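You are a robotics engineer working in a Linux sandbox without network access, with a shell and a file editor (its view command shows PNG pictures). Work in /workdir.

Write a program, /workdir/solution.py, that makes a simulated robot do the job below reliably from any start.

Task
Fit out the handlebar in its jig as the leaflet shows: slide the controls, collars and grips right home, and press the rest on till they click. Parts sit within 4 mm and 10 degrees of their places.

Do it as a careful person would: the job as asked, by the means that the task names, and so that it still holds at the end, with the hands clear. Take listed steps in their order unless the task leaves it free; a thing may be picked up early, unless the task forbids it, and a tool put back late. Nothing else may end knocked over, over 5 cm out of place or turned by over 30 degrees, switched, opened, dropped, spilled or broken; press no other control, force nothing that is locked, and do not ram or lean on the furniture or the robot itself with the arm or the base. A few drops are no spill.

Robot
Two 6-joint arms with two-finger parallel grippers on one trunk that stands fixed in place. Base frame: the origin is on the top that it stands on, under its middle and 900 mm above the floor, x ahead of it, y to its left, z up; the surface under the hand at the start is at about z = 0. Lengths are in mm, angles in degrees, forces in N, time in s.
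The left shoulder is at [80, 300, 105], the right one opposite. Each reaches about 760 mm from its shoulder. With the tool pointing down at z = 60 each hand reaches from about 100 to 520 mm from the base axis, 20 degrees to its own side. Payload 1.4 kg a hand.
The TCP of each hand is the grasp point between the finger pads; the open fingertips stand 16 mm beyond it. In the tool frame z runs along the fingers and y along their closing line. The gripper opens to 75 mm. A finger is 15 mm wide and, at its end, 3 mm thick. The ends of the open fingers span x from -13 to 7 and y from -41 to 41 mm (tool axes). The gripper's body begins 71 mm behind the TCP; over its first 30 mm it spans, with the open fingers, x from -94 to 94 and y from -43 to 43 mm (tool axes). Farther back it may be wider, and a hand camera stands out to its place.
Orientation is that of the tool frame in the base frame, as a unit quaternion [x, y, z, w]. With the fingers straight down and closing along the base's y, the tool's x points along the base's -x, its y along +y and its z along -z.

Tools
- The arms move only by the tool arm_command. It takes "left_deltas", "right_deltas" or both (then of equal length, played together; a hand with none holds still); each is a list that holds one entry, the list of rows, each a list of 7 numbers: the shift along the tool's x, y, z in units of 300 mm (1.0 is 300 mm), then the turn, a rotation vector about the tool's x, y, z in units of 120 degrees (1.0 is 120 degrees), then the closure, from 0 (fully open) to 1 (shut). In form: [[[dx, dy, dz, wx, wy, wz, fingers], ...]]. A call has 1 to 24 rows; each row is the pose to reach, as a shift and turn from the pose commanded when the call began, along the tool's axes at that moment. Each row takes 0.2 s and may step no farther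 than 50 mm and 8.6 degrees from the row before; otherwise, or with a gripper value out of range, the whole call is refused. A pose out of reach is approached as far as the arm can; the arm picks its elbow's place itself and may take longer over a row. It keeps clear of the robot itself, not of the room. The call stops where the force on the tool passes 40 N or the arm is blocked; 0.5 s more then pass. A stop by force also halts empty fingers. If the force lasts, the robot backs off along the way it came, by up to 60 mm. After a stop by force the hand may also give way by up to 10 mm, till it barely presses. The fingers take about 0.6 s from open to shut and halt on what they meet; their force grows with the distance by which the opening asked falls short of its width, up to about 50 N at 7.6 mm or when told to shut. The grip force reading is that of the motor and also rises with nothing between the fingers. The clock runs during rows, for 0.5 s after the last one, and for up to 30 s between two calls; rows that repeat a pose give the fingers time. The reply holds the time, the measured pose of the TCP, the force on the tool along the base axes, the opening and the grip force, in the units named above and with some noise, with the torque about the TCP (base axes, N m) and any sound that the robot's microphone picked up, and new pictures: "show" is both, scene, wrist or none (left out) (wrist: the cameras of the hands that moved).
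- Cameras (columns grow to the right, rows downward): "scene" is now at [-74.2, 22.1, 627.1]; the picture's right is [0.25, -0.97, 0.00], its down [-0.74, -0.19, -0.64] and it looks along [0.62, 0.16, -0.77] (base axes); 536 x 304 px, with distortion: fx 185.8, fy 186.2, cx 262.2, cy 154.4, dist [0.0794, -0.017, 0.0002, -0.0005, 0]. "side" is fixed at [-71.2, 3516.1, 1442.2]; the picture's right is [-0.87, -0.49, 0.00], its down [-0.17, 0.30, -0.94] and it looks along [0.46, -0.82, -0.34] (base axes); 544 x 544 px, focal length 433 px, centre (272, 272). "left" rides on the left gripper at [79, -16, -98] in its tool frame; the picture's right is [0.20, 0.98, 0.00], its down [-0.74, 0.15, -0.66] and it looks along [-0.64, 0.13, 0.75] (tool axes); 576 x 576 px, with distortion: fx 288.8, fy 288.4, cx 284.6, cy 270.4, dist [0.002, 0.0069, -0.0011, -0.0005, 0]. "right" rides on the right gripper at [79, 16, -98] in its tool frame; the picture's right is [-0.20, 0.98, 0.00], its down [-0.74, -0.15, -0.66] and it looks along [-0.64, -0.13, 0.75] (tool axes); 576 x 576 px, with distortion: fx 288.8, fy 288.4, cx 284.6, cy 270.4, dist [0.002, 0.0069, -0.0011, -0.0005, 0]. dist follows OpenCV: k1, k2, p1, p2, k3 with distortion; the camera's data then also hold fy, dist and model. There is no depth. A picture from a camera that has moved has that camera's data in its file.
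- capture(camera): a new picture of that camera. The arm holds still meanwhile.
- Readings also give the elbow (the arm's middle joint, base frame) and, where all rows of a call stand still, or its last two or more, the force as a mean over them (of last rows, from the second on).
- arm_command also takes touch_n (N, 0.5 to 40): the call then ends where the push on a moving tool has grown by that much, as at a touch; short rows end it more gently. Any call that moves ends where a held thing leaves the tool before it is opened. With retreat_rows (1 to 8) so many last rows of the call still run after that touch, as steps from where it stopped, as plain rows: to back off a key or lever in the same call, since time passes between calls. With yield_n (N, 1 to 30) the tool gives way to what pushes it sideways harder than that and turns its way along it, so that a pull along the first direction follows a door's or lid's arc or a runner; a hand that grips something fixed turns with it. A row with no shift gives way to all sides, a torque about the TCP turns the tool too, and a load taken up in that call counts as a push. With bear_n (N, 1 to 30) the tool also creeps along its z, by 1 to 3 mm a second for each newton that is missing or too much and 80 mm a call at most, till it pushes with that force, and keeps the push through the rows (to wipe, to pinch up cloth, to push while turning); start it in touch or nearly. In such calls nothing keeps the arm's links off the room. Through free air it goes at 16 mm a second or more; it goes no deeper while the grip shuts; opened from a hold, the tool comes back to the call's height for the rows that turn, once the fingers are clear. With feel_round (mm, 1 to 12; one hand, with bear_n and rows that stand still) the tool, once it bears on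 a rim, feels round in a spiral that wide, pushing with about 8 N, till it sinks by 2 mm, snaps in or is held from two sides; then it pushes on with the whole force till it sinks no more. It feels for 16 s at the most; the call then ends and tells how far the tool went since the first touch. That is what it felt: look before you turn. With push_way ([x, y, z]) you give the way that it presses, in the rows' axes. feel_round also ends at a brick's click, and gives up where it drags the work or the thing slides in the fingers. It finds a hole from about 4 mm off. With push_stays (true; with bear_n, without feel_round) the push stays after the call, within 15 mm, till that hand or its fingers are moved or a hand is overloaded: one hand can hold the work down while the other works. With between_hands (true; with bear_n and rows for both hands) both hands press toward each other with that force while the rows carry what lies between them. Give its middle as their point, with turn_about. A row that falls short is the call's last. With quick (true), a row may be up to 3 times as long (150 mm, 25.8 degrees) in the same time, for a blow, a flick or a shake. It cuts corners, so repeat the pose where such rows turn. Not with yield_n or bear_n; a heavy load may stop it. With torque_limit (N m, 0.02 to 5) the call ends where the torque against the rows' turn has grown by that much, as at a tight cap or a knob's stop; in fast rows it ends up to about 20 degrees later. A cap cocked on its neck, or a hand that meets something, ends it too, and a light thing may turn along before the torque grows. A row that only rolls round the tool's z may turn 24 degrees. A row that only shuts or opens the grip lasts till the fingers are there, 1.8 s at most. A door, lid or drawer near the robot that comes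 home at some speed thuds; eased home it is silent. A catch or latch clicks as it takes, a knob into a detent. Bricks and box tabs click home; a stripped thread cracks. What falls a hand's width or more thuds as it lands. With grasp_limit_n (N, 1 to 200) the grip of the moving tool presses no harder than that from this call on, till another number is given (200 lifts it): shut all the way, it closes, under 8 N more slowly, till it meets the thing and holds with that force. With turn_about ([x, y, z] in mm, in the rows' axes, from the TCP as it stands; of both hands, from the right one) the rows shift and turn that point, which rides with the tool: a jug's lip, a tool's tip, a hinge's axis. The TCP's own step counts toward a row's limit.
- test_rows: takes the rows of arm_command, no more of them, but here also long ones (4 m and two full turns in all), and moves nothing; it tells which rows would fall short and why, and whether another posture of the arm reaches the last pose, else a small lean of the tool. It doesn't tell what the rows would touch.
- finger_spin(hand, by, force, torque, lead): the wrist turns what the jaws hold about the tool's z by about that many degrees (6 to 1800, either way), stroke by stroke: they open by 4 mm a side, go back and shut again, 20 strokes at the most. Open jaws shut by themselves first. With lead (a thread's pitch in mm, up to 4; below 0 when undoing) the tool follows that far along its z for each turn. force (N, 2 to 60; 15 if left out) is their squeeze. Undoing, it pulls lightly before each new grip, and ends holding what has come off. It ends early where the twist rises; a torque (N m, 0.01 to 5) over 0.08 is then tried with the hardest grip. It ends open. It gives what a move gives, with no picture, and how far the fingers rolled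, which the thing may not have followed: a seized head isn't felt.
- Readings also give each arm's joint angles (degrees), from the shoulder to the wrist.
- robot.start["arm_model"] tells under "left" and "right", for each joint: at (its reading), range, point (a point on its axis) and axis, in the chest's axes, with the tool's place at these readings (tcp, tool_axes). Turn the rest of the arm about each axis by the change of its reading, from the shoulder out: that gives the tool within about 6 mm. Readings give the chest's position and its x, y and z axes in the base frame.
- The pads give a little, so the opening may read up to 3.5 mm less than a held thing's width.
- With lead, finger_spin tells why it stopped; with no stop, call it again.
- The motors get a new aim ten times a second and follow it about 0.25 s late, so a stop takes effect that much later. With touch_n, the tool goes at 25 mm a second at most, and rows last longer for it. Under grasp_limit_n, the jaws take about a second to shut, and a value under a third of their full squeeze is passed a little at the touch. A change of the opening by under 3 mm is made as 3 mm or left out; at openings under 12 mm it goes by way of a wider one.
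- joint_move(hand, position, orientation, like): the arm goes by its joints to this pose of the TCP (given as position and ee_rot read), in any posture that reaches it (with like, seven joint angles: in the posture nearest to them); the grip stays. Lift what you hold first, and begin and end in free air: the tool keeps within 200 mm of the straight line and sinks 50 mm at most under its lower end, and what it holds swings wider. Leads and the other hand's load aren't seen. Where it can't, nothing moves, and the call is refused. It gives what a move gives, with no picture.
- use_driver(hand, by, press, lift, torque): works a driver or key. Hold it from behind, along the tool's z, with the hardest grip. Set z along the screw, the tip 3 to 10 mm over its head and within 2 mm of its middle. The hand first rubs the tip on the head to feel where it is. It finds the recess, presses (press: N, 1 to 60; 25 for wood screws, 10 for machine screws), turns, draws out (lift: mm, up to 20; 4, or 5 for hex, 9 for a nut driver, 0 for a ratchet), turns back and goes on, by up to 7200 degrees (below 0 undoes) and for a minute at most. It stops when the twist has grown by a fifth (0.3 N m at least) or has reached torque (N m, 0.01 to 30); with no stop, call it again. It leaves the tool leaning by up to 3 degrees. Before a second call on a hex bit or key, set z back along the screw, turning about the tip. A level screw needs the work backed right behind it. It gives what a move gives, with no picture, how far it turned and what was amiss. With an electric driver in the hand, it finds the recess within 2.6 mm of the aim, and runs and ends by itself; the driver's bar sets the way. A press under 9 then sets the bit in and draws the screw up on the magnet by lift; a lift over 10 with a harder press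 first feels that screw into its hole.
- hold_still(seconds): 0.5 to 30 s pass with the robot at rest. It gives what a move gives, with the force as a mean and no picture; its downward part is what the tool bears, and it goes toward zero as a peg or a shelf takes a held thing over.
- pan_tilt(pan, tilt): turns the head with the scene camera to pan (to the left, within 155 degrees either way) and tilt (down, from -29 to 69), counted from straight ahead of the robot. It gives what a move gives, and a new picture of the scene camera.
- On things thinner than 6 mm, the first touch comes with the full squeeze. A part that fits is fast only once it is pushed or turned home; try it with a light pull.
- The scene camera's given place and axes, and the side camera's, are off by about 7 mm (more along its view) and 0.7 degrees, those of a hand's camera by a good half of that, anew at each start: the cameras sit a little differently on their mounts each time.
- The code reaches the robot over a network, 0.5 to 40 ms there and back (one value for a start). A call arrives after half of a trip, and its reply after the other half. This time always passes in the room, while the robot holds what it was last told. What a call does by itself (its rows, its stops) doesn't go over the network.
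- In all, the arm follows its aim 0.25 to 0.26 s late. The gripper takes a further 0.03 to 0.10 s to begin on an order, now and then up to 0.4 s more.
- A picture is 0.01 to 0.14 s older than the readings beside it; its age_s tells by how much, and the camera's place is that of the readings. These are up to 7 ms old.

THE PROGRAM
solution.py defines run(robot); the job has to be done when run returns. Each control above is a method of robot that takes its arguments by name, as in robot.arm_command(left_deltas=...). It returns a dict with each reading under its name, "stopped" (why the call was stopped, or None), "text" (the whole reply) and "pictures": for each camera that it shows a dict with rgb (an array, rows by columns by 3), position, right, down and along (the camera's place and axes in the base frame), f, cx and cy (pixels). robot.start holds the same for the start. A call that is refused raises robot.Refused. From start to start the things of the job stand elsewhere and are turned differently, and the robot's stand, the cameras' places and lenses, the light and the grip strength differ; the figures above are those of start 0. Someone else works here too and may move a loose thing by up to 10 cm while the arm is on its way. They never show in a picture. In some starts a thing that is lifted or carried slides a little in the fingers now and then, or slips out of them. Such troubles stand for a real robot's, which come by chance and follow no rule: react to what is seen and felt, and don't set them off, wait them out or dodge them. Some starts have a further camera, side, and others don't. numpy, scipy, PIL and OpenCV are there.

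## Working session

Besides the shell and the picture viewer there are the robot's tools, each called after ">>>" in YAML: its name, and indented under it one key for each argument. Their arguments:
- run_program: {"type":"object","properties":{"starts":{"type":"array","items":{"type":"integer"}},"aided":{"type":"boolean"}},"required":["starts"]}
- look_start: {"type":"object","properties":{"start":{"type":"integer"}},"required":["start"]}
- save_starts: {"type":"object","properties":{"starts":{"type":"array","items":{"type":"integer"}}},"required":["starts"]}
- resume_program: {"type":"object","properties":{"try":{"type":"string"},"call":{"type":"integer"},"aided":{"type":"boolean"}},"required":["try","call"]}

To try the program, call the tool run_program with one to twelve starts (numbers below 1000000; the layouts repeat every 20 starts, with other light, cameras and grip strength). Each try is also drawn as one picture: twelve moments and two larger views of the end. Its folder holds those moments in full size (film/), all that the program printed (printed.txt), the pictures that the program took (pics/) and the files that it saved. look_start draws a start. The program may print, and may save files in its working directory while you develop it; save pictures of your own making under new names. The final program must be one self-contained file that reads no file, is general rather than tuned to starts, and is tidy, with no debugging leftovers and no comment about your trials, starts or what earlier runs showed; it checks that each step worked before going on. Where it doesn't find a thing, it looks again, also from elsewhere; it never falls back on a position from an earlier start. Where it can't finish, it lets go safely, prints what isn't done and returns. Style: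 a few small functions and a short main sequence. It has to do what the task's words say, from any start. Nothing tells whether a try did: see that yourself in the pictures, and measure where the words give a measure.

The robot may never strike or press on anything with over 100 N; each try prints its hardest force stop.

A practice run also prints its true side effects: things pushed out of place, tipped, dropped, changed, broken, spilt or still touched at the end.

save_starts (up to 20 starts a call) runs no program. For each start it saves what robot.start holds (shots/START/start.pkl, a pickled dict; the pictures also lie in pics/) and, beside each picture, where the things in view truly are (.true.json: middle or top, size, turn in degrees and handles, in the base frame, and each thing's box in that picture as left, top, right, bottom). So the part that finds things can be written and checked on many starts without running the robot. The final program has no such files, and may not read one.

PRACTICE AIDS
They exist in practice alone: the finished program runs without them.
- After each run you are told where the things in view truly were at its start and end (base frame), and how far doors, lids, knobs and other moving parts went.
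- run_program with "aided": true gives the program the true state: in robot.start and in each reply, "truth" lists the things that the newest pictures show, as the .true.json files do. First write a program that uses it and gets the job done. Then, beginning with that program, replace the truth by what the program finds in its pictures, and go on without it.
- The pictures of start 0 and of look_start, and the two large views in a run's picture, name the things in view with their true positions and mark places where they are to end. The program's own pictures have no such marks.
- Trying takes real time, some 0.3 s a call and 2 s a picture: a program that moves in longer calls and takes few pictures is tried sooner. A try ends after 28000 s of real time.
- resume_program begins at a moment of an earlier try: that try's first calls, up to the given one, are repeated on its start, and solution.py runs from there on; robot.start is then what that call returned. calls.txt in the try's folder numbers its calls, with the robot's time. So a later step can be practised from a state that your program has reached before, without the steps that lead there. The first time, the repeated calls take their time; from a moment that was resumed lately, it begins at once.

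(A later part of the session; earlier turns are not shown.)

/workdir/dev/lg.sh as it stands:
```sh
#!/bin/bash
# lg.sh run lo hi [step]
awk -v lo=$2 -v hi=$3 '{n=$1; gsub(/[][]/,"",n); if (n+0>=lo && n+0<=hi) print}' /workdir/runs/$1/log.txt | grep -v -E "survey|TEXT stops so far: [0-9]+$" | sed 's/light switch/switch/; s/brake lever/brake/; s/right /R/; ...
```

```bash
cd /workdir; for s in 161 162 163 164 165; do echo == $s; grep -E "TODO|DROP|FALLEN|FPLAN|PRINT|END|Error|left the tool|FINAL hand" runs/043_start$s/log.txt 2>/dev/null | cut -c1-200; done
```

```text
== 161
[0] TODO {'brake lever': 47.55846624976669, 'left end cap': 26.880242809522244}
[40] PRINT Setback: the hand does not get to the light switch.
[57] PRINT Setback: the hand does not get to the light switch.
[194] DROP brake lever from [296.4 292.5  88.3]
[197] PRINT Setback: dropped on purpose.
[213] FALLEN brake lever found cpu 82 views 5 place [313.  309.3] tipped True est [313.7 337.1  35.7] tilt 41 yaw 12 | true [([316.0, 340.0, 44.0], [113.0, 69.0, 42.0], -90.0, 39)]
[213] FPLAN brake lever left cpu 2 merit 0.0257 rank 32 of 2 home tipped True
[357] TEXT arm_c stopped in row 2 (left hand): the held thing left the tool; the commanded pose is now the measured one F [0.8, 0.1, 0.0] [0.3, 1.3, -1.0]
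[411] DROP left end cap from [240.1 357.8  59.7]
[414] PRINT Setback: dropped on purpose.
[432] FALLEN left end cap found cpu 45 views 5 place [240.8 357.7] tipped False est [239.8 356.2  25.1] tilt 0 yaw -1 | true [([239.0, 356.0, 28.0], [32.0, 32.0, 14.0], 0.0, 90)]
[432] FPLAN left end cap left cpu 3 merit 0.9958 rank 1 of 3 home tipped False
[720] PRINT All parts are fitted.
[721] FINAL hand brake lever [267.0, 202.0, 87.0] [113.0, 69.0, 42.0] -89.0 8
[721] END cpu 258.353284071 time None
== 162
[0] TODO {'brake lever': 57.745176266387276, 'right grip': 33.4625757333837}
[151] DROP brake lever from [292.6 291.1  92.8]
[154] PRINT Setback: dropped on purpose.
[170] FALLEN brake lever found cpu 82 views 5 place [309.1 308.6] tipped True est [312.4 337.   35.8] tilt 39 yaw 15 | true [([312.0, 339.0, 43.0], [113.0, 69.0, 42.0], -87.0, 38)]
[170] FPLAN brake lever left cpu 2 merit 0.0751 rank 33 of 2 home tipped True
[275] TEXT arm_c stopped in row 2 (right hand): the held thing left the tool; the commanded pose is now the measured one F [-1.5, -1.3, -1.7] [0.5, 1.0, -0.3]
[280] DROP right grip from [ 376.1 -259.5   60.2]
[283] PRINT Setback: dropped on purpose.
[299] FALLEN right grip found cpu 50 views 5 place [ 375.6 -260.1] tipped False est [ 382.3 -259.7   28.8] tilt 0 yaw -180 | true [([382.0, -258.0, 29.0], [33.0, 33.0, 100.0], 180.0, 90)]
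[299] FPLAN right grip right cpu 2 merit 0.3406 rank 0 of 1 home tipped False
[304] TEXT arm_c stopped in row 3 (right hand): the held thing left the tool; the commanded pose is now the measured one F [-0.7, 0.7, -0.4] [-0.9, 1.1, 0.9]
[331] TEXT arm_c stopped in row 2 (left hand): the held thing left the tool; the commanded pose is now the measured one F [0.0, 0.3, 0.8] [-0.1, 0.1, 0.6]
[536] PRINT Setback: the hand does not get to the lamp.
[541] PRINT Setback: the lamp is not where it was.
[563] PRINT Setback: there is no room to take the lamp.
[574] FALLEN lamp found cpu 32 views 3 place [396.7 263.8] tipped True est [405.8 264.4  29.7] tilt 89 yaw -8 | true [([404.0, 266.0, 29.0], [32.0, 33.0, 39.0], -91.0, 90)]
[574] FPLAN lamp right cpu 1 merit 0.0000 rank 0 of 24 home tipped True
[574] FPLAN lamp left cpu 0 merit 0.0000 rank 0 of 24 home tipped True
[574] FPLAN lamp right cpu 1 merit 0.0000 rank 0 of 24 home tipped True
[574] PRINT Giving up: there is no room to take the lamp.
[582] PRINT Not fitted: lamp, right signal, left signal
[583] FINAL hand brake lever [267.0, 201.0, 86.0] [113.0, 69.0, 42.0] -90.0 10
[583] END cpu 286.249504213 time None
== 163
[0] TODO {'brake lever': 119.01827238661613, 'left end cap': 40.83768454913195}
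[156] DROP brake lever from [278.4 301.2 139.2]
[159] PRINT Setback: dropped on purpose.
[175] FALLEN brake lever found cpu 83 views 5 place [294.6 317.6] tipped True est [301.2 342.6  34.7] tilt 38 yaw 32 | true [([285.0, 344.0, 29.0], [113.0, 69.0, 42.0], -60.0, 34)]
[175] FPLAN brake lever left cpu 1 merit 0.0000 rank 0 of 2 home tipped True
[175] PRINT Giving up: there is no room to take the brake lever.
[184] PRINT Not fitted: brake lever, right collar, left collar, right grip, left grip, right end cap, left end cap, display, cover, key, lamp, right signal, left signal
[185] FINAL hand brake lever [285.0, 344.0, 29.0] [113.0, 69.0, 42.0] -60.0 34
[185] END cpu 144.755470178 time None
== 164
[0] TODO {'brake lever': 96.63445924195469, 'cover': 44.39265169203726}
[205] DROP brake lever from [299.5 290.4 140.8]
[208] PRINT Setback: dropped on purpose.
[224] FALLEN brake lever found cpu 80 views 5 place [315.8 307.5] tipped True est [329.8 360.4  32.5] tilt 30 yaw 5 | true [([328.0, 361.0, 25.0], [113.0, 69.0, 42.0], -84.0, 28)]
[224] FPLAN brake lever left cpu 1 merit 0.0000 rank 0 of 2 home tipped True
[224] PRINT Giving up: there is no room to take the brake lever.
[232] PRINT Not fitted: brake lever, right collar, left collar, right grip, left grip, right end cap, left end cap, display, cover, key, lamp, right signal, left signal
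[233] FINAL hand brake lever [328.0, 361.0, 25.0] [113.0, 69.0, 42.0] -84.0 28
[233] END cpu 170.043836063 time None
== 165
[0] TODO {'brake lever': 117.65993799568187, 'display': 18.64360673421962}
[163] DROP brake lever from [276.4 299.9 135.4]
[166] PRINT Setback: dropped on purpose.
[182] FALLEN brake lever found cpu 82 views 5 place [293.6 316.9] tipped True est [305.2 344.4  33.9] tilt 34 yaw 25 | true [([288.0, 344.0, 27.0], [113.0, 69.0, 42.0], -64.0, 32)]
[182] FPLAN brake lever left cpu 1 merit 0.0000 rank 0 of 2 home tipped True
[182] PRINT Giving up: there is no room to take the brake lever.
[190] PRINT Not fitted: brake lever, right collar, left collar, right grip, left grip, right end cap, left end cap, display, cover, key, lamp, right signal, left signal
[191] FINAL hand brake lever [288.0, 344.0, 27.0] [113.0, 69.0, 42.0] -64.0 32
[191] END cpu 161.06841512699998 time None
```

```bash
cd /workdir && ls dev | head -100 && wc -l src/* && W=170 dev/lg.sh 043_start162 515 548 | grep -v "TEXT joint F"
```

```text
ba.py
ba1.pkl
ba2.pkl
ba3.pkl
br.py
cam1.pkl
cam2.pkl
cams3.pkl
core.py
crop.py
dr.py
dry.py
dw.py
dx.py
dy.py
dz.py
e1.py
e2.py
e3.py
e4.py
e5.py
e6.py
e7.py
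ed.py
ex1.py
ex2.py
ex3.py
ex4.py
fing.pkl
fing.py
full.py
hooks.py
idx.py
jl.py
jq.py
lg.sh
lib0.py
m0.png
m1.png
mo.py
model0.py
model1.py
montage.py
mv.py
mv0.py
o.png
o2.png
rp.py
rs.py
s0_left.png
s0_right.png
s0_scene.png
s10_left.png
s10_right.png
s10_scene.png
s11_left.png
s11_right.png
s11_scene.png
s12_left.png
s12_right.png
s12_scene.png
s13_left.png
s13_right.png
s13_scene.png
s14_left.png
s14_right.png
s14_scene.png
s15_left.png
s15_right.png
s15_scene.png
s16_left.png
s16_right.png
s16_scene.png
s17_left.png
s17_right.png
s17_scene.png
s18_left.png
s18_right.png
s18_scene.png
s19_left.png
s19_right.png
s19_scene.png
s1_left.png
s1_right.png
s1_scene.png
s2_left.png
s2_right.png
s2_scene.png
s3_left.png
s3_right.png
s3_scene.png
s4_left.png
s4_right.png
s4_scene.png
s5_left.png
s5_right.png
s5_scene.png
s6_left.png
s6_right.png
s6_scene.png
  180 src/a_geometry.py
  268 src/b_things.py
  111 src/c_picture.py
  256 src/d_arm.py
  186 src/e_looking.py
  416 src/f_job.py
  112 src/g_main.py
 1529 total
[515] held key q j68 91 45 rel [1.5 -0.5 0.9 0.5 -0.3 0.1] tcp [-5.2 -1.3 25.7] f [-0.5 1.6 1.8] op 12.2 d [-1.5 0.6 1.1] -90 t 1
[515] TRY key | 0 1 3 0.0 1.4 0.7 0.5 | [0. 0.] d [-1.5 0.6 1.1] -90 t 1 z 12.9
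[515] >> press
[517] TEXT arm_c heard: snap F [-0.1, 0.2, -0.3] [0.1, 1.8, 15.6]
[519] >> let_go
[524] seen key q j72 96 rel [-0. -0.1 0.8 0.1 -1.1 0. ] tcp [-8.2 -3.6 67.4] f [-0.5 -5.2 -2.2] op 23.5 d [0.2 0.1 0.2] -90 t 0
[525] >> pick
[525] PLAN lamp Lt 1169.5 lean 20 [-91, -90] 32 merit 0.50 
[527] seen lamp q j57 j54 74 rel [60.8 196.8 -78. -0.1 -0.2 1.3] tcp [-3.7 3.2 44.5] f [-0.4 -0.3 0.1] op 44.2 d [1.2 0.1 1.1] -90 t 0
[530] UNSEEN lamp q j57 j67 32 rel [60.8 196.8 -78. -0.1 -0.2 1.3] tcp [11. 1.8 18. ] f [1. -0.9 3. ] op 44.2 d [13.2 0.1 1.1] -96 t 45
[533] UNSEEN lamp q j64 j60 33 rel [60.8 196.8 -78. -0.1 -0.2 1.3] tcp [14.5 3. 15.7] f [0.5 -0.2 0.8] op 44.2 d [15.2 1.1 1.1] -97 t 54
[536] UNSEEN lamp q j58 j55 40 rel [60.8 196.8 -78. -0.1 -0.2 1.3] tcp [16.1 5. 13.3] f [0.4 -0.6 0.2] op 44.2 d [16.2 2.1 1.1] -94 t 60
[536] SETBACK in reach_for the hand does not get to the lamp
[536] SETBACK in pick the hand does not get to the lamp
[536] PRINT Setback: the hand does not get to the lamp.
[536] >> recover
[539] >> pick
[539] PLAN lamp Lt 1197.8 lean 25 [-89, -90] 32 merit 0.49 
[541] UNSEEN lamp q j56 j60 40 rel [60.8 196.8 -76.5 0. 0. 1.3] tcp [1.8 8.7 43.1] f [-0.4 -0.9 2.1] op 44.2 d [26.2 -0.9 -3.4] -91 t 90
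[541] SETBACK in reach_for the lamp is not where it was
[541] SETBACK in pick the lamp is not where it was
[541] PRINT Setback: the lamp is not where it was.
[541] >> recover
```

```bash
cd /workdir && cat src/d_arm.py src/e_looking.py
```

```text
# ---------------------------------------------------------------- arms

JOINTS = [0, 1, 3, 4, 5, 6]
STIFFNESS = np.repeat([80e3, 10e3], 3)                   # of the joints, in N mm a radian
PLAY = np.radians([0.3, 0.3, 0.3, 0.5, 0.5, 0.7])        # what a joint's reading is off by from move to move
OPEN = 75.0


class Setback(Exception):
    """A step did not work."""


class Impasse(Setback):
    """A step did not work, and trying again won't help."""


def friction(q):
    """How far friction keeps each joint behind its aim; the shoulder's grows with its load."""
    return np.radians([0.35, 0.85 + 0.75 * np.sin(q[1]), 0.9, 0.75, 0.78, 0.75])


def gape(width, more):
    """The opening that clears a thing of this width; fingers that only push stay shut."""
    return min(width + more, OPEN) if width else 0


class Arm:
    """An arm whose flaws (place of its foot, joint offsets, play) are learnt from its pictures of the jig."""

    def __init__(self, robot, side, parts):
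        self.robot, self.side, self.parts, self.other = robot, side, parts, None
        self.outward = 1 if side == "left" else -1
        model = robot.start["arm_model"][side]
        self.rest, self.ranges = np.radians(model["at"])[JOINTS], np.radians(model["range"])[JOINTS]
        pivots = np.array(model["point"])[JOINTS]
        self.axes, self.pivots = unit(np.array(model["axis"])[JOINTS]), pivots - pivots[0]
        self.tcp = pose(model["tcp"] - pivots[0], Rotation.from_matrix(np.transpose(model["tool_axes"])).as_matrix())
        self.foot = pose(pivots[0] + robot.start["chest position"])
        self.base, self.located = pose((-280, 0, TABLE)), False
        self.flaws = np.zeros(18)
        self.spread = np.diag(np.r_[30, 30, 12, np.radians([0.7, 0.7, 5] + [2] * 6), PLAY] ** 2)
        self.q, self.aim, self.lag, self.sag = self.rest, self.rest, np.zeros(6), np.zeros(6)
        self.asked, self.work, self.held, self.hold, self.width = OPEN, None, None, np.eye(4), 0
        self.note(robot.start)
        self.mount = self.find_mount(robot.start["pictures"][side])

    def note(self, reply):
        """Takes over the readings; the play of each joint that has moved is unknown again."""
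        q = np.radians(reply[self.side + "_joint angles"])[JOINTS]
        self.read = pose(reply[self.side + "_position"], Rotation.from_quat(reply[self.side + "_ee_rot"]).as_matrix())
        kept = np.r_[np.ones(12), np.exp(-abs(q - self.q) / np.radians(6))]
        self.flaws *= kept
        self.spread = self.spread * np.outer(kept, kept) + np.diag((1.02 - kept ** 2) * np.r_[np.zeros(12), PLAY] ** 2)
        self.spread[:6, :6] += doubt(0.1, 0.01)
        self.q, self.opening, self.force = q, reply[self.side + "_opening"], np.array(reply[self.side + "_force"])

    def find_mount(self, shot):
        """Where the camera truly sits on the tool, from how it sees the fingers."""
        axes = Rotation.from_matrix(np.c_[shot["right"], shot["down"], shot["along"]]).as_matrix()
        guess = inv(pose(shot["position"], axes)) @ self.read
        beyond = [(Shape(box(-110, 20, 90, -101, -50)), guess)]
        return inv(Picture(shot).fit(fingers(self.opening), guess, doubt(4, 0.3), beyond)[0])

    @property
    def limits(self):
        """The readings that the joints can reach: an offset may bring a joint's hard stop into its range."""
        return np.clip(self.ranges + (-0.035, 0.035) - self.flaws[6:12, None], *np.hsplit(self.ranges, 2))

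    def chain(self, q):
        """The tool's pose from the foot at these joint angles, and its Jacobian in the tool's axes."""
        T, axes, pivots = np.eye(4), [], []
        for axis, pivot, angle in zip(self.axes, self.pivots, q - self.rest):
            axes.append(T[:3, :3] @ axis)
            pivots.append(carry(T, pivot))
            R = cv2.Rodrigues(axis * angle)[0]
            T = T @ pose(pivot - R @ pivot, R)
        T = T @ self.tcp
        return T, np.c_[np.cross(axes, T[:3, 3] - pivots) @ T[:3, :3], axes @ T[:3, :3]].T

    def tool(self, q=None, flaws=None):
        """Where the tool truly is at these readings."""
        q, flaws = self.q if q is None else q, self.flaws if flaws is None else flaws
        return self.base @ self.foot @ twist(flaws[:6]) @ self.chain(q + flaws[6:12] + flaws[12:])[0]

    def joints(self, goal, near=None):
        """The readings at which the tool is at the goal; at a joint's limit it gives up its turn first."""
        offsets, goal = self.flaws[6:12] + self.flaws[12:], inv(self.base @ self.foot @ twist(self.flaws[:6])) @ goal
        bearing = self.axes[0, 2] * np.arctan2(goal[1, 3], goal[0, 3])
        q = np.array([bearing, 0.4, 1.8, 0.9, 1.57, 0]) if near is None else near
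        weight, (low, high) = np.repeat([1, 20], 3), self.limits.T + [[0.02], [-0.02]]
        for _ in range(30):
            T, J = self.chain(q + offsets)
            J, miss = J * weight[:, None], between(T, goal) * weight
            step = np.linalg.solve(J.T @ J + np.eye(6), J.T @ miss)
            J[:, ((q <= low) & (step < 0)) | ((q >= high) & (step > 0))] = 0
            step = np.linalg.solve(J.T @ J + np.eye(6), J.T @ miss)
            q = np.clip(q + step * min(1, 0.4 / (abs(step).max() + 1e-9)), low, high)
            if abs(step).max() < 1e-3:
                break
        return q

    def leeway(self, goal, force=np.zeros(3)):
        """Degrees left to the nearest joint limit with the tool pushing at the goal; below 0 if it is out of reach.

        An elbow that is nearly straight counts as near its limit.
        """
        q = self.joints(goal)
        miss, aims = between(self.tool(q), goal), np.array([q, q + self.load(q, force)])
        left = min(np.min([aims - self.limits[:, 0], self.limits[:, 1] - aims]), q[2] / 4 - 0.05)
        return np.degrees(left - norm(miss[3:])) - norm(miss[:3])

    def line(self, first, last):
        """Joint angles from first to last that take the tool along a straight line and turn it evenly."""
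        start, goal = self.tool(first), self.tool(last)
        way, path = between(start, goal), []
        for share in np.linspace(0, 1, 2 + int(norm(way[:3]) / 12 + abs(last - first).max() / 0.15)):
            q = first + share * (last - first)
            T = start @ twist(share * way)
            path.append(self.joints(T if norm(way[3:]) < 0.3 else pose(T[:3, 3], self.tool(q)[:3, :3]), q))
        return path

    def load(self, q, force):
        """How far the aims must lie beyond the joints for the held part, or the fingertips, to push with this force."""
        force = force @ self.tool(q)[:3, :3]
        point = (self.hold if self.held else FINGERTIP)[:3, 3]
        return self.chain(q)[1].T @ np.r_[force, np.cross(point, force)] / STIFFNESS

    def course(self, path, pace, force=np.zeros(3), shake=0.0):
        """Aims, one for each row, that lead through the joint angles of the path at pace mm a row.

        Each lies ahead by what friction and the push take. A fading shake at the end frees the joints of friction.
        """
        q, aims, paces, band = self.q, [self.aim], [], friction(path[-1])
        for goal, speed in zip(path, np.broadcast_to(pace, len(path))):
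            load = self.sag + self.load(goal, force)
            for there in np.linspace(q, goal, 2 + int(abs(goal - q).max() / 0.03))[1:]:
                self.lag, q = np.clip(self.lag + 20 * (there - q), -band, band), there
                aims.append(q + load + self.lag)
                paces.append(speed)
        poses = [self.chain(aim)[0] for aim in aims]
        steps = np.array([between(A, B) for A, B in zip(poses, poses[1:])])
        cost = np.maximum(norm(steps[:, :3], axis=1) / paces, norm(steps[:, 3:], axis=1) / 0.12)
        cost = np.cumsum(np.r_[0, cost + 1e-6])
        marks = np.linspace(0, cost[-1], 2 + int(cost[-1]))[1:]
        aims = list(np.transpose([np.interp(marks, cost, column) for column in np.transpose(aims)]))
        if shake:
            swings = np.linspace(shake, 0.85, 6) * np.tile([1, -1], 3)
            aims += [q + load + swing * band * [1, 1, -1, 1, 1, 1] for swing in swings.repeat(2)] + [q + load]
            self.lag = np.zeros(6)
        return np.clip(aims, *self.limits.T)

    def rows(self, aims):
        start, scale = self.chain(self.aim)[0], np.repeat([300, np.radians(120)], 3)
        return [[*map(float, between(start, self.chain(aim)[0]) / scale), 1 - self.asked / OPEN] for aim in aims]

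    def follow(self, path, pace, shake=0.0):
        """Moves through free air, and learns from where the joints come to rest how far they hang."""
        play({self: self.course(path, pace, shake=shake)}, wait=3)
        miss, band = self.aim - self.q - self.sag, friction(self.q) * (0.1 if shake else 1.3)
        self.lag = np.clip(miss, -band, band)
        miss = miss - self.lag
        if abs(miss).max() > np.radians(1.5):
            self.stand()
        else:
            self.sag = np.clip(self.sag + np.clip(0.7 * miss, -0.005, 0.005), -0.015, 0.015)
        if abs(miss).max() > np.radians(3) and norm(self.chain(self.q)[1][:3] @ miss) > 12:
            raise Setback("the hand met something on its way")

    def way_to(self, goal):
        return self.line(self.q, self.joints(goal, self.q))

    def move(self, goal, pace=8, shake=0.0):
        self.follow(self.way_to(goal), pace, shake)

    def stand(self):
        """Sets the aims of both arms on the joints as they stand: a stop leaves them at a pose that isn't told."""
        for arm in (self, self.other):
            arm.aim, arm.lag = arm.q, np.zeros(6)
        at, turned = self.read[:3, 3].tolist(), Rotation.from_matrix(self.read[:3, :3]).as_quat().tolist()
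        with suppress(self.robot.Refused):
            take_in([self], self.robot.joint_move(hand=self.side, position=at, orientation=turned))

    def grip(self, opening, newtons=200):
        """Sets the fingers. The robot may end the call as they let go; the opening then tells how things stand."""
        self.asked = opening
        with suppress(Setback):
            play({self: [self.aim]}, wait=2 if newtons > 50 else 9, grasp_limit_n=newtons)

    def release(self):
        """Opens the fingers with no push left on them, so that the hand stays where it is."""
        self.stand()
        self.held = None
        self.grip(gape(self.width, 10))
        self.stand()

    def learn(self, picture, group, others):
        """Corrects the flaws by a fit of the group, which stands in the world but may have been nudged."""
        def view(flaws):
            return inv(self.tool(flaws=flaws) @ self.mount)
        guess, fits = view(self.flaws), []
        J = np.transpose([between(guess, view(self.flaws + 1e-4 * e)) / 1e-4 for e in np.eye(18)])
        for nudged in (0, 1):
            before = self.spread + nudged * np.pad(doubt((4, 4, 2), (0.3, 0.3, 0.8)), (0, 12))
            T, left, quality = picture.fit(group, guess, J @ before @ J.T, others)
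            fits.append((quality - 0.07 * nudged, T, left, before))
            if quality > 0.65:
                break
        quality, T, left, before = max(fits, key=lambda fit: fit[0])
        if quality > 0.45:
            spread = J @ before @ J.T
            gain = before @ J.T @ inv(spread)
            for _ in range(3):
                self.flaws = self.flaws + gain @ between(view(self.flaws), T)
            self.spread = before - gain @ (spread - left) @ gain.T
        return quality


def take_in(arms, reply):
    """Notes the readings, and puts clicks and pops down to the parts that these arms work on.

    A pop from a part that was never pressed comes from its nearest neighbour, which then has to be fitted again.
    """
    sounds = str(reply.get("heard"))
    for arm in arms:
        arm.note(reply)
        arm.other.note(reply)
        if arm.work:
            arm.work.heard += sounds.count("snap") / len(arms)
        suspects = [part for part in arm.parts[::-1] if part.heard or (part is arm.work and part.presses)]
        if "pop" in sounds and suspects:
            part = min(suspects, key=lambda part: 0 if part is arm.work else norm(between(part.home, arm.tool())[:3]))
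            part.heard = max(part.heard - sounds.count("pop") / len(arms), 0)
            if part.fitted:
                part.fitted, part.caught = False, part.on_bar


def play(courses, wait=0, **options):
    """Takes one arm or both through their aims and then waits so many rows."""
    count, robot = max(map(len, courses.values())) + wait, next(iter(courses)).robot
    for first in range(0, count, 24):
        aims = {arm: [course[min(i, len(course) - 1)] for i in range(first, min(first + 24, count))]
                for arm, course in courses.items()}
        try:
            reply = robot.arm_command(**{arm.side + "_deltas": [arm.rows(aims[arm])] for arm in courses}, **options)
        except robot.Refused as refusal:
            raise Setback(f"a move was refused ({refusal})")
        take_in(courses, reply)
        for arm in courses:
            arm.aim = aims[arm][-1]
            if reply["stopped"] or "out of reach" in reply["text"]:
                arm.stand()
        if reply["stopped"]:
            raise Setback("the hand was stopped")
    return reply


# ---------------------------------------------------------------- looking

FIELD = np.dstack(np.mgrid[-110:170:4, -440:440:4])      # where things are looked for


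def scenery(parts, but=None):
    return [(JIG, np.eye(4))] + [(part.shape, part.pose) for part in parts if part.pose is not None and part is not but]


def obstacles(parts, but):
    """The points of everything but one part. The cradles matter only to a part that has fallen among them."""
    points = [carry(T, shape.skin) for shape, T in scenery(parts, but)]
    if but and but.fallen:
        points += [part.cradle() for part in parts if part.cradled and part.found_at is not None]
    return cKDTree(np.concatenate(points))


class View(Picture):
    """A new picture of an arm's camera, with the camera's pose in the world."""

    def __init__(self, arm):
        super().__init__(play({arm: [arm.aim]}, wait=1, show="wrist")["pictures"][arm.side])
        self.camera = arm.tool() @ arm.mount
        self.hand = [(shape, inv(arm.mount) @ T) for shape, T in hand(arm.opening)]

    def blockers(self, things):
        return self.hand + [(shape, inv(self.camera) @ T) for shape, T in things]

    def shown(self, shape, T, things):
        """How much of the outline of a shape at T is in plain view."""
        return len(self.visible([(shape, np.eye(4))], inv(self.camera) @ T, self.blockers(things))[0])

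    def measure(self, shape, guess, spread, things):
        """The pose of a shape near the guess, and how well the picture bears it out."""
        T, _, quality = self.fit([(shape, np.eye(4))], inv(self.camera) @ guess, spread, self.blockers(things))
        return self.camera @ T, quality


def coverage(views, maps, points, yaws):
    """For each yaw and each place of the field, the mean of the views' maps (value, weight) at the points."""
    votes = np.zeros((len(yaws), *FIELD.shape[:2], 2), np.float32)
    for point in points:
        level, plane = np.dstack([FIELD, np.full(FIELD.shape[:2], point[2])]), 0
        for view, values in zip(views, maps):
            seen = carry(inv(view.camera), level).astype(np.float32)
            weight = (seen[..., 2:] > 30) / (1 + (seen[..., 2:] / 300) ** 4) / len(points)
            plane = plane + weight * cv2.remap(values, view.project(seen).astype(np.float32), None, cv2.INTER_LINEAR)
        for layer, yaw in zip(votes, yaws):
            layer += np.roll(plane, -np.int32(np.round(carry(turn("z", yaw), point)[:2] / 4)), (0, 1))
    return votes[..., 0] / (votes[..., 1] + 0.3)


def scores(views, dots, width, lyings, yaws, things):
    """For each lying, yaw and place of the field, how well a thing's dots fall on their colours."""
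    masks, score = [view.uncovered(view.blockers(things)) for view in views], 1
    for points, colour in dots:
        maps = [np.dstack([view.likeness(colour, width) * mask, mask]) for view, mask in zip(views, masks)]
        score = score * np.array([coverage(views, maps, carry(lying, points), yaws) for lying in lyings])
    return score ** (1 / len(dots))


def spot(views, dots, width, lying, yaws, things, count):
    """The best scores of a thing in one lying, with their poses; the first yaw is the likeliest."""
    apart, found = abs((yaws[:, None] - yaws + 180) % 360 - 180), []
    score = scores(views, dots, width, [lying], yaws, things)[0] * (1 - apart[0] / 600)[:, None, None]
    for _ in range(count):
        k, i, j = np.unravel_index(score.argmax(), score.shape)
        found.append((score[k, i, j], pose((*FIELD[i, j], 0)) @ turn("z", yaws[k]) @ lying))
        score[apart[k] <= 30, max(i - 4, 0):i + 5, max(j - 4, 0):j + 5] = 0
    return found


def find_jig(arm, view):
    """Moves the world's origin to the jig, if the picture shows it."""
    yaws = np.array(sorted(range(-40, 41, 4), key=abs))
    fits = [view.measure(JIG, T, doubt(10, 3), []) for _, T in spot([view], JIG_COLOURS, 301, np.eye(4), yaws, [], 4)]
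    T, quality = max(fits, key=lambda fit: fit[1])
    if quality > 0.55 and view.shown(JIG, T, []) > 300:
        origin = pose((*T[:2, 3], 0)) @ turn("z", heading(T))
        arm.base, arm.located = inv(origin) @ arm.base, True


def surroundings(part, parts):
    return scenery(parts, part) + [(BACKDROP, np.eye(4))] * int(part.grey)


def blend(guess, fits):
    """The mean pose and quality of the fits to several views; the good ones count most."""
    poses, qualities = [between(guess, T) for T, _ in fits], np.array([quality for _, quality in fits])
    return guess @ twist(np.average(poses, 0, qualities ** 4 + 1e-6)), np.average(qualities, 0, qualities ** 4 + 1e-6)


def find(part, views, parts, turned):
    """Looks for the part on the mat, by its colours and then by its outline. Returns whether it is there."""
    things, best, part.pose = surroundings(part, parts), 0, None
    yaws = heading(part.home) + turned + np.array(sorted(range(-90, 91, 15), key=abs))
    width, others = 2 * max(int(np.ptp(part.shape.skins[0], axis=0).min()), 8) + 5, obstacles(parts, part)
    for score, guess in spot(views, part.dots(), width, part.lying, yaws, things, 40):
        if score < max(0.12, 1.1 * best):
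            break
        if others.query(carry(guess, part.middle))[0] < 6:
            continue
        nearest = sorted(views, key=lambda view: -view.shown(part.shape, guess, things))[:3]
        T, quality = blend(guess, [view.measure(part.shape, guess, part.unsure(5, 10), things) for view in nearest])
        merit = score * quality ** 2 * (0.3 if part.on_bar and guess[1, 3] * part.way[1] > 60 else 1)
        if quality > 0.5 and merit > best:
            part.pose, best = T, merit
    return part.pose is not None


def likeliest(part, views, region, parts):
    """For each way that a fallen part may lie, the pose in this region of the field that its colours favour."""
    lyings, yaws, found = part.tumbles(), range(0, 360, 15 if part.shape is BRAKE else 30), []
    maps = scores(views, part.dots(), 61, lyings, yaws, surroundings(part, parts)) * region
    maps *= np.linspace(1, 0.7, len(maps))[:, None, None, None]
    for (lying, yaw), score in zip(product(lyings, yaws), maps.reshape(-1, region.size)):
        found.append((score.max(), pose((*FIELD.reshape(-1, 2)[score.argmax()], 0)) @ turn("z", yaw) @ lying))
    return sorted(found, key=lambda guess: -guess[0])


def find_fallen(part, views, place, parts):
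    """Whether the part is near this place, however it lies; it is looked for by ever fewer and finer fits."""
    def judged(guess, views, spread):
        fits = [view.measure(part.shape, guess, spread, things) for view in views]
        merit = np.mean([(fit[1] - 0.4) * view.shown(part.shape, fit[0], things) for view, fit in zip(views, fits)])
        T, quality = blend(guess, fits)
        return merit * (1 + (T * part.home)[:3, :3].sum() / 20), T, quality
    things, guesses = surroundings(part, parts), likeliest(part, views, norm(FIELD - place, axis=2) < 70, parts)
    views = sorted(views, key=lambda view: -view.shown(part.shape, guesses[0][1], things))
    for keep, count, mm, degrees in ((500, 1, 4, 12), (60, 3, 3, 8), (15, 3, 2, 4), (4, 5, 1.5, 2)):
        poses = [guess[1] @ turn("z", flip) for guess in guesses[:keep] for flip in (0, 180)[:1 + (keep < 20)]]
        guesses = sorted((judged(T, views[:count], doubt(mm, degrees)) for T in poses), key=FIRST, reverse=True)
    merit, T, quality = guesses[0]
    if found := merit > 10 and quality > 0.5:
        part.settle(T)
    return found


def see_jig(arm, view, parts):
    """Corrects the arm's flaws by the view, if it shows enough of the jig and the parts that are fitted."""
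    fixed = scenery([part for part in parts if part.fitted])
    loose = view.blockers(scenery([part for part in parts if not part.fitted])[1:])
    if len(view.visible(fixed, inv(view.camera), loose)[0]) > 120:
        arm.learn(view, fixed, loose)
    view.camera = arm.tool() @ arm.mount


def see_held(arm, view, parts):
    """Corrects the hold on the part in the hand, which may have slid down. A small part's size tells no distance."""
    def measured(mm, degrees, way, more):
        spread = doubt(mm, degrees * part.spins / (4 if part.round else 1)) + more * np.outer(way, way)
        vague = spread + 30 * part.round * np.outer(ray, ray)
        T, quality = view.measure(rubber(arm.opening) if part.soft else part.shape, guess, vague, scenery(parts, part))
        return guess @ twist(spread @ inv(vague) @ between(guess, T)), quality
    part, guess = arm.held, arm.tool() @ arm.hold
    ray = np.r_[unit(carry(inv(guess), view.camera[:3, 3]) - part.middle), 0, 0, 0]
    near, far = measured(1.2, 1.5, ray, -1.2), measured(3.5, 7, np.r_[guess[2, :3], 0, 0, 0], 40)
    T, quality = far if far[1] > near[1] + 0.2 else near
    if arm.opening < arm.width - 8 or (part.soft and quality < 0.3):
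        arm.held = None
        part.forget(fallen=True)
        raise Setback(f"the {part.name} slipped out of the fingers")
    part.pose = T if quality > 0.45 else guess
    arm.hold = inv(arm.tool()) @ part.pose


def look(arm, parts):
    """Takes a view and learns from it where the hand and the part in it are."""
    view = View(arm)
    if arm.held:
        arm.held.pose = arm.tool() @ arm.hold
    see_jig(arm, view, parts)
    if arm.held:
        see_held(arm, view, parts)
    return view


def see_part(arm, part, spread, parts):
    """Takes a view and measures a part that is not in the hand. Returns False if the view shows that it is gone."""
    view, others = look(arm, parts), scenery(parts, part)
    T, quality = view.measure(part.shape, part.levelled(), spread, others)
    if quality > 0.45:
        part.pose = T
    return quality > 0.45 or view.shown(part.shape, part.levelled(), others) < 20
```

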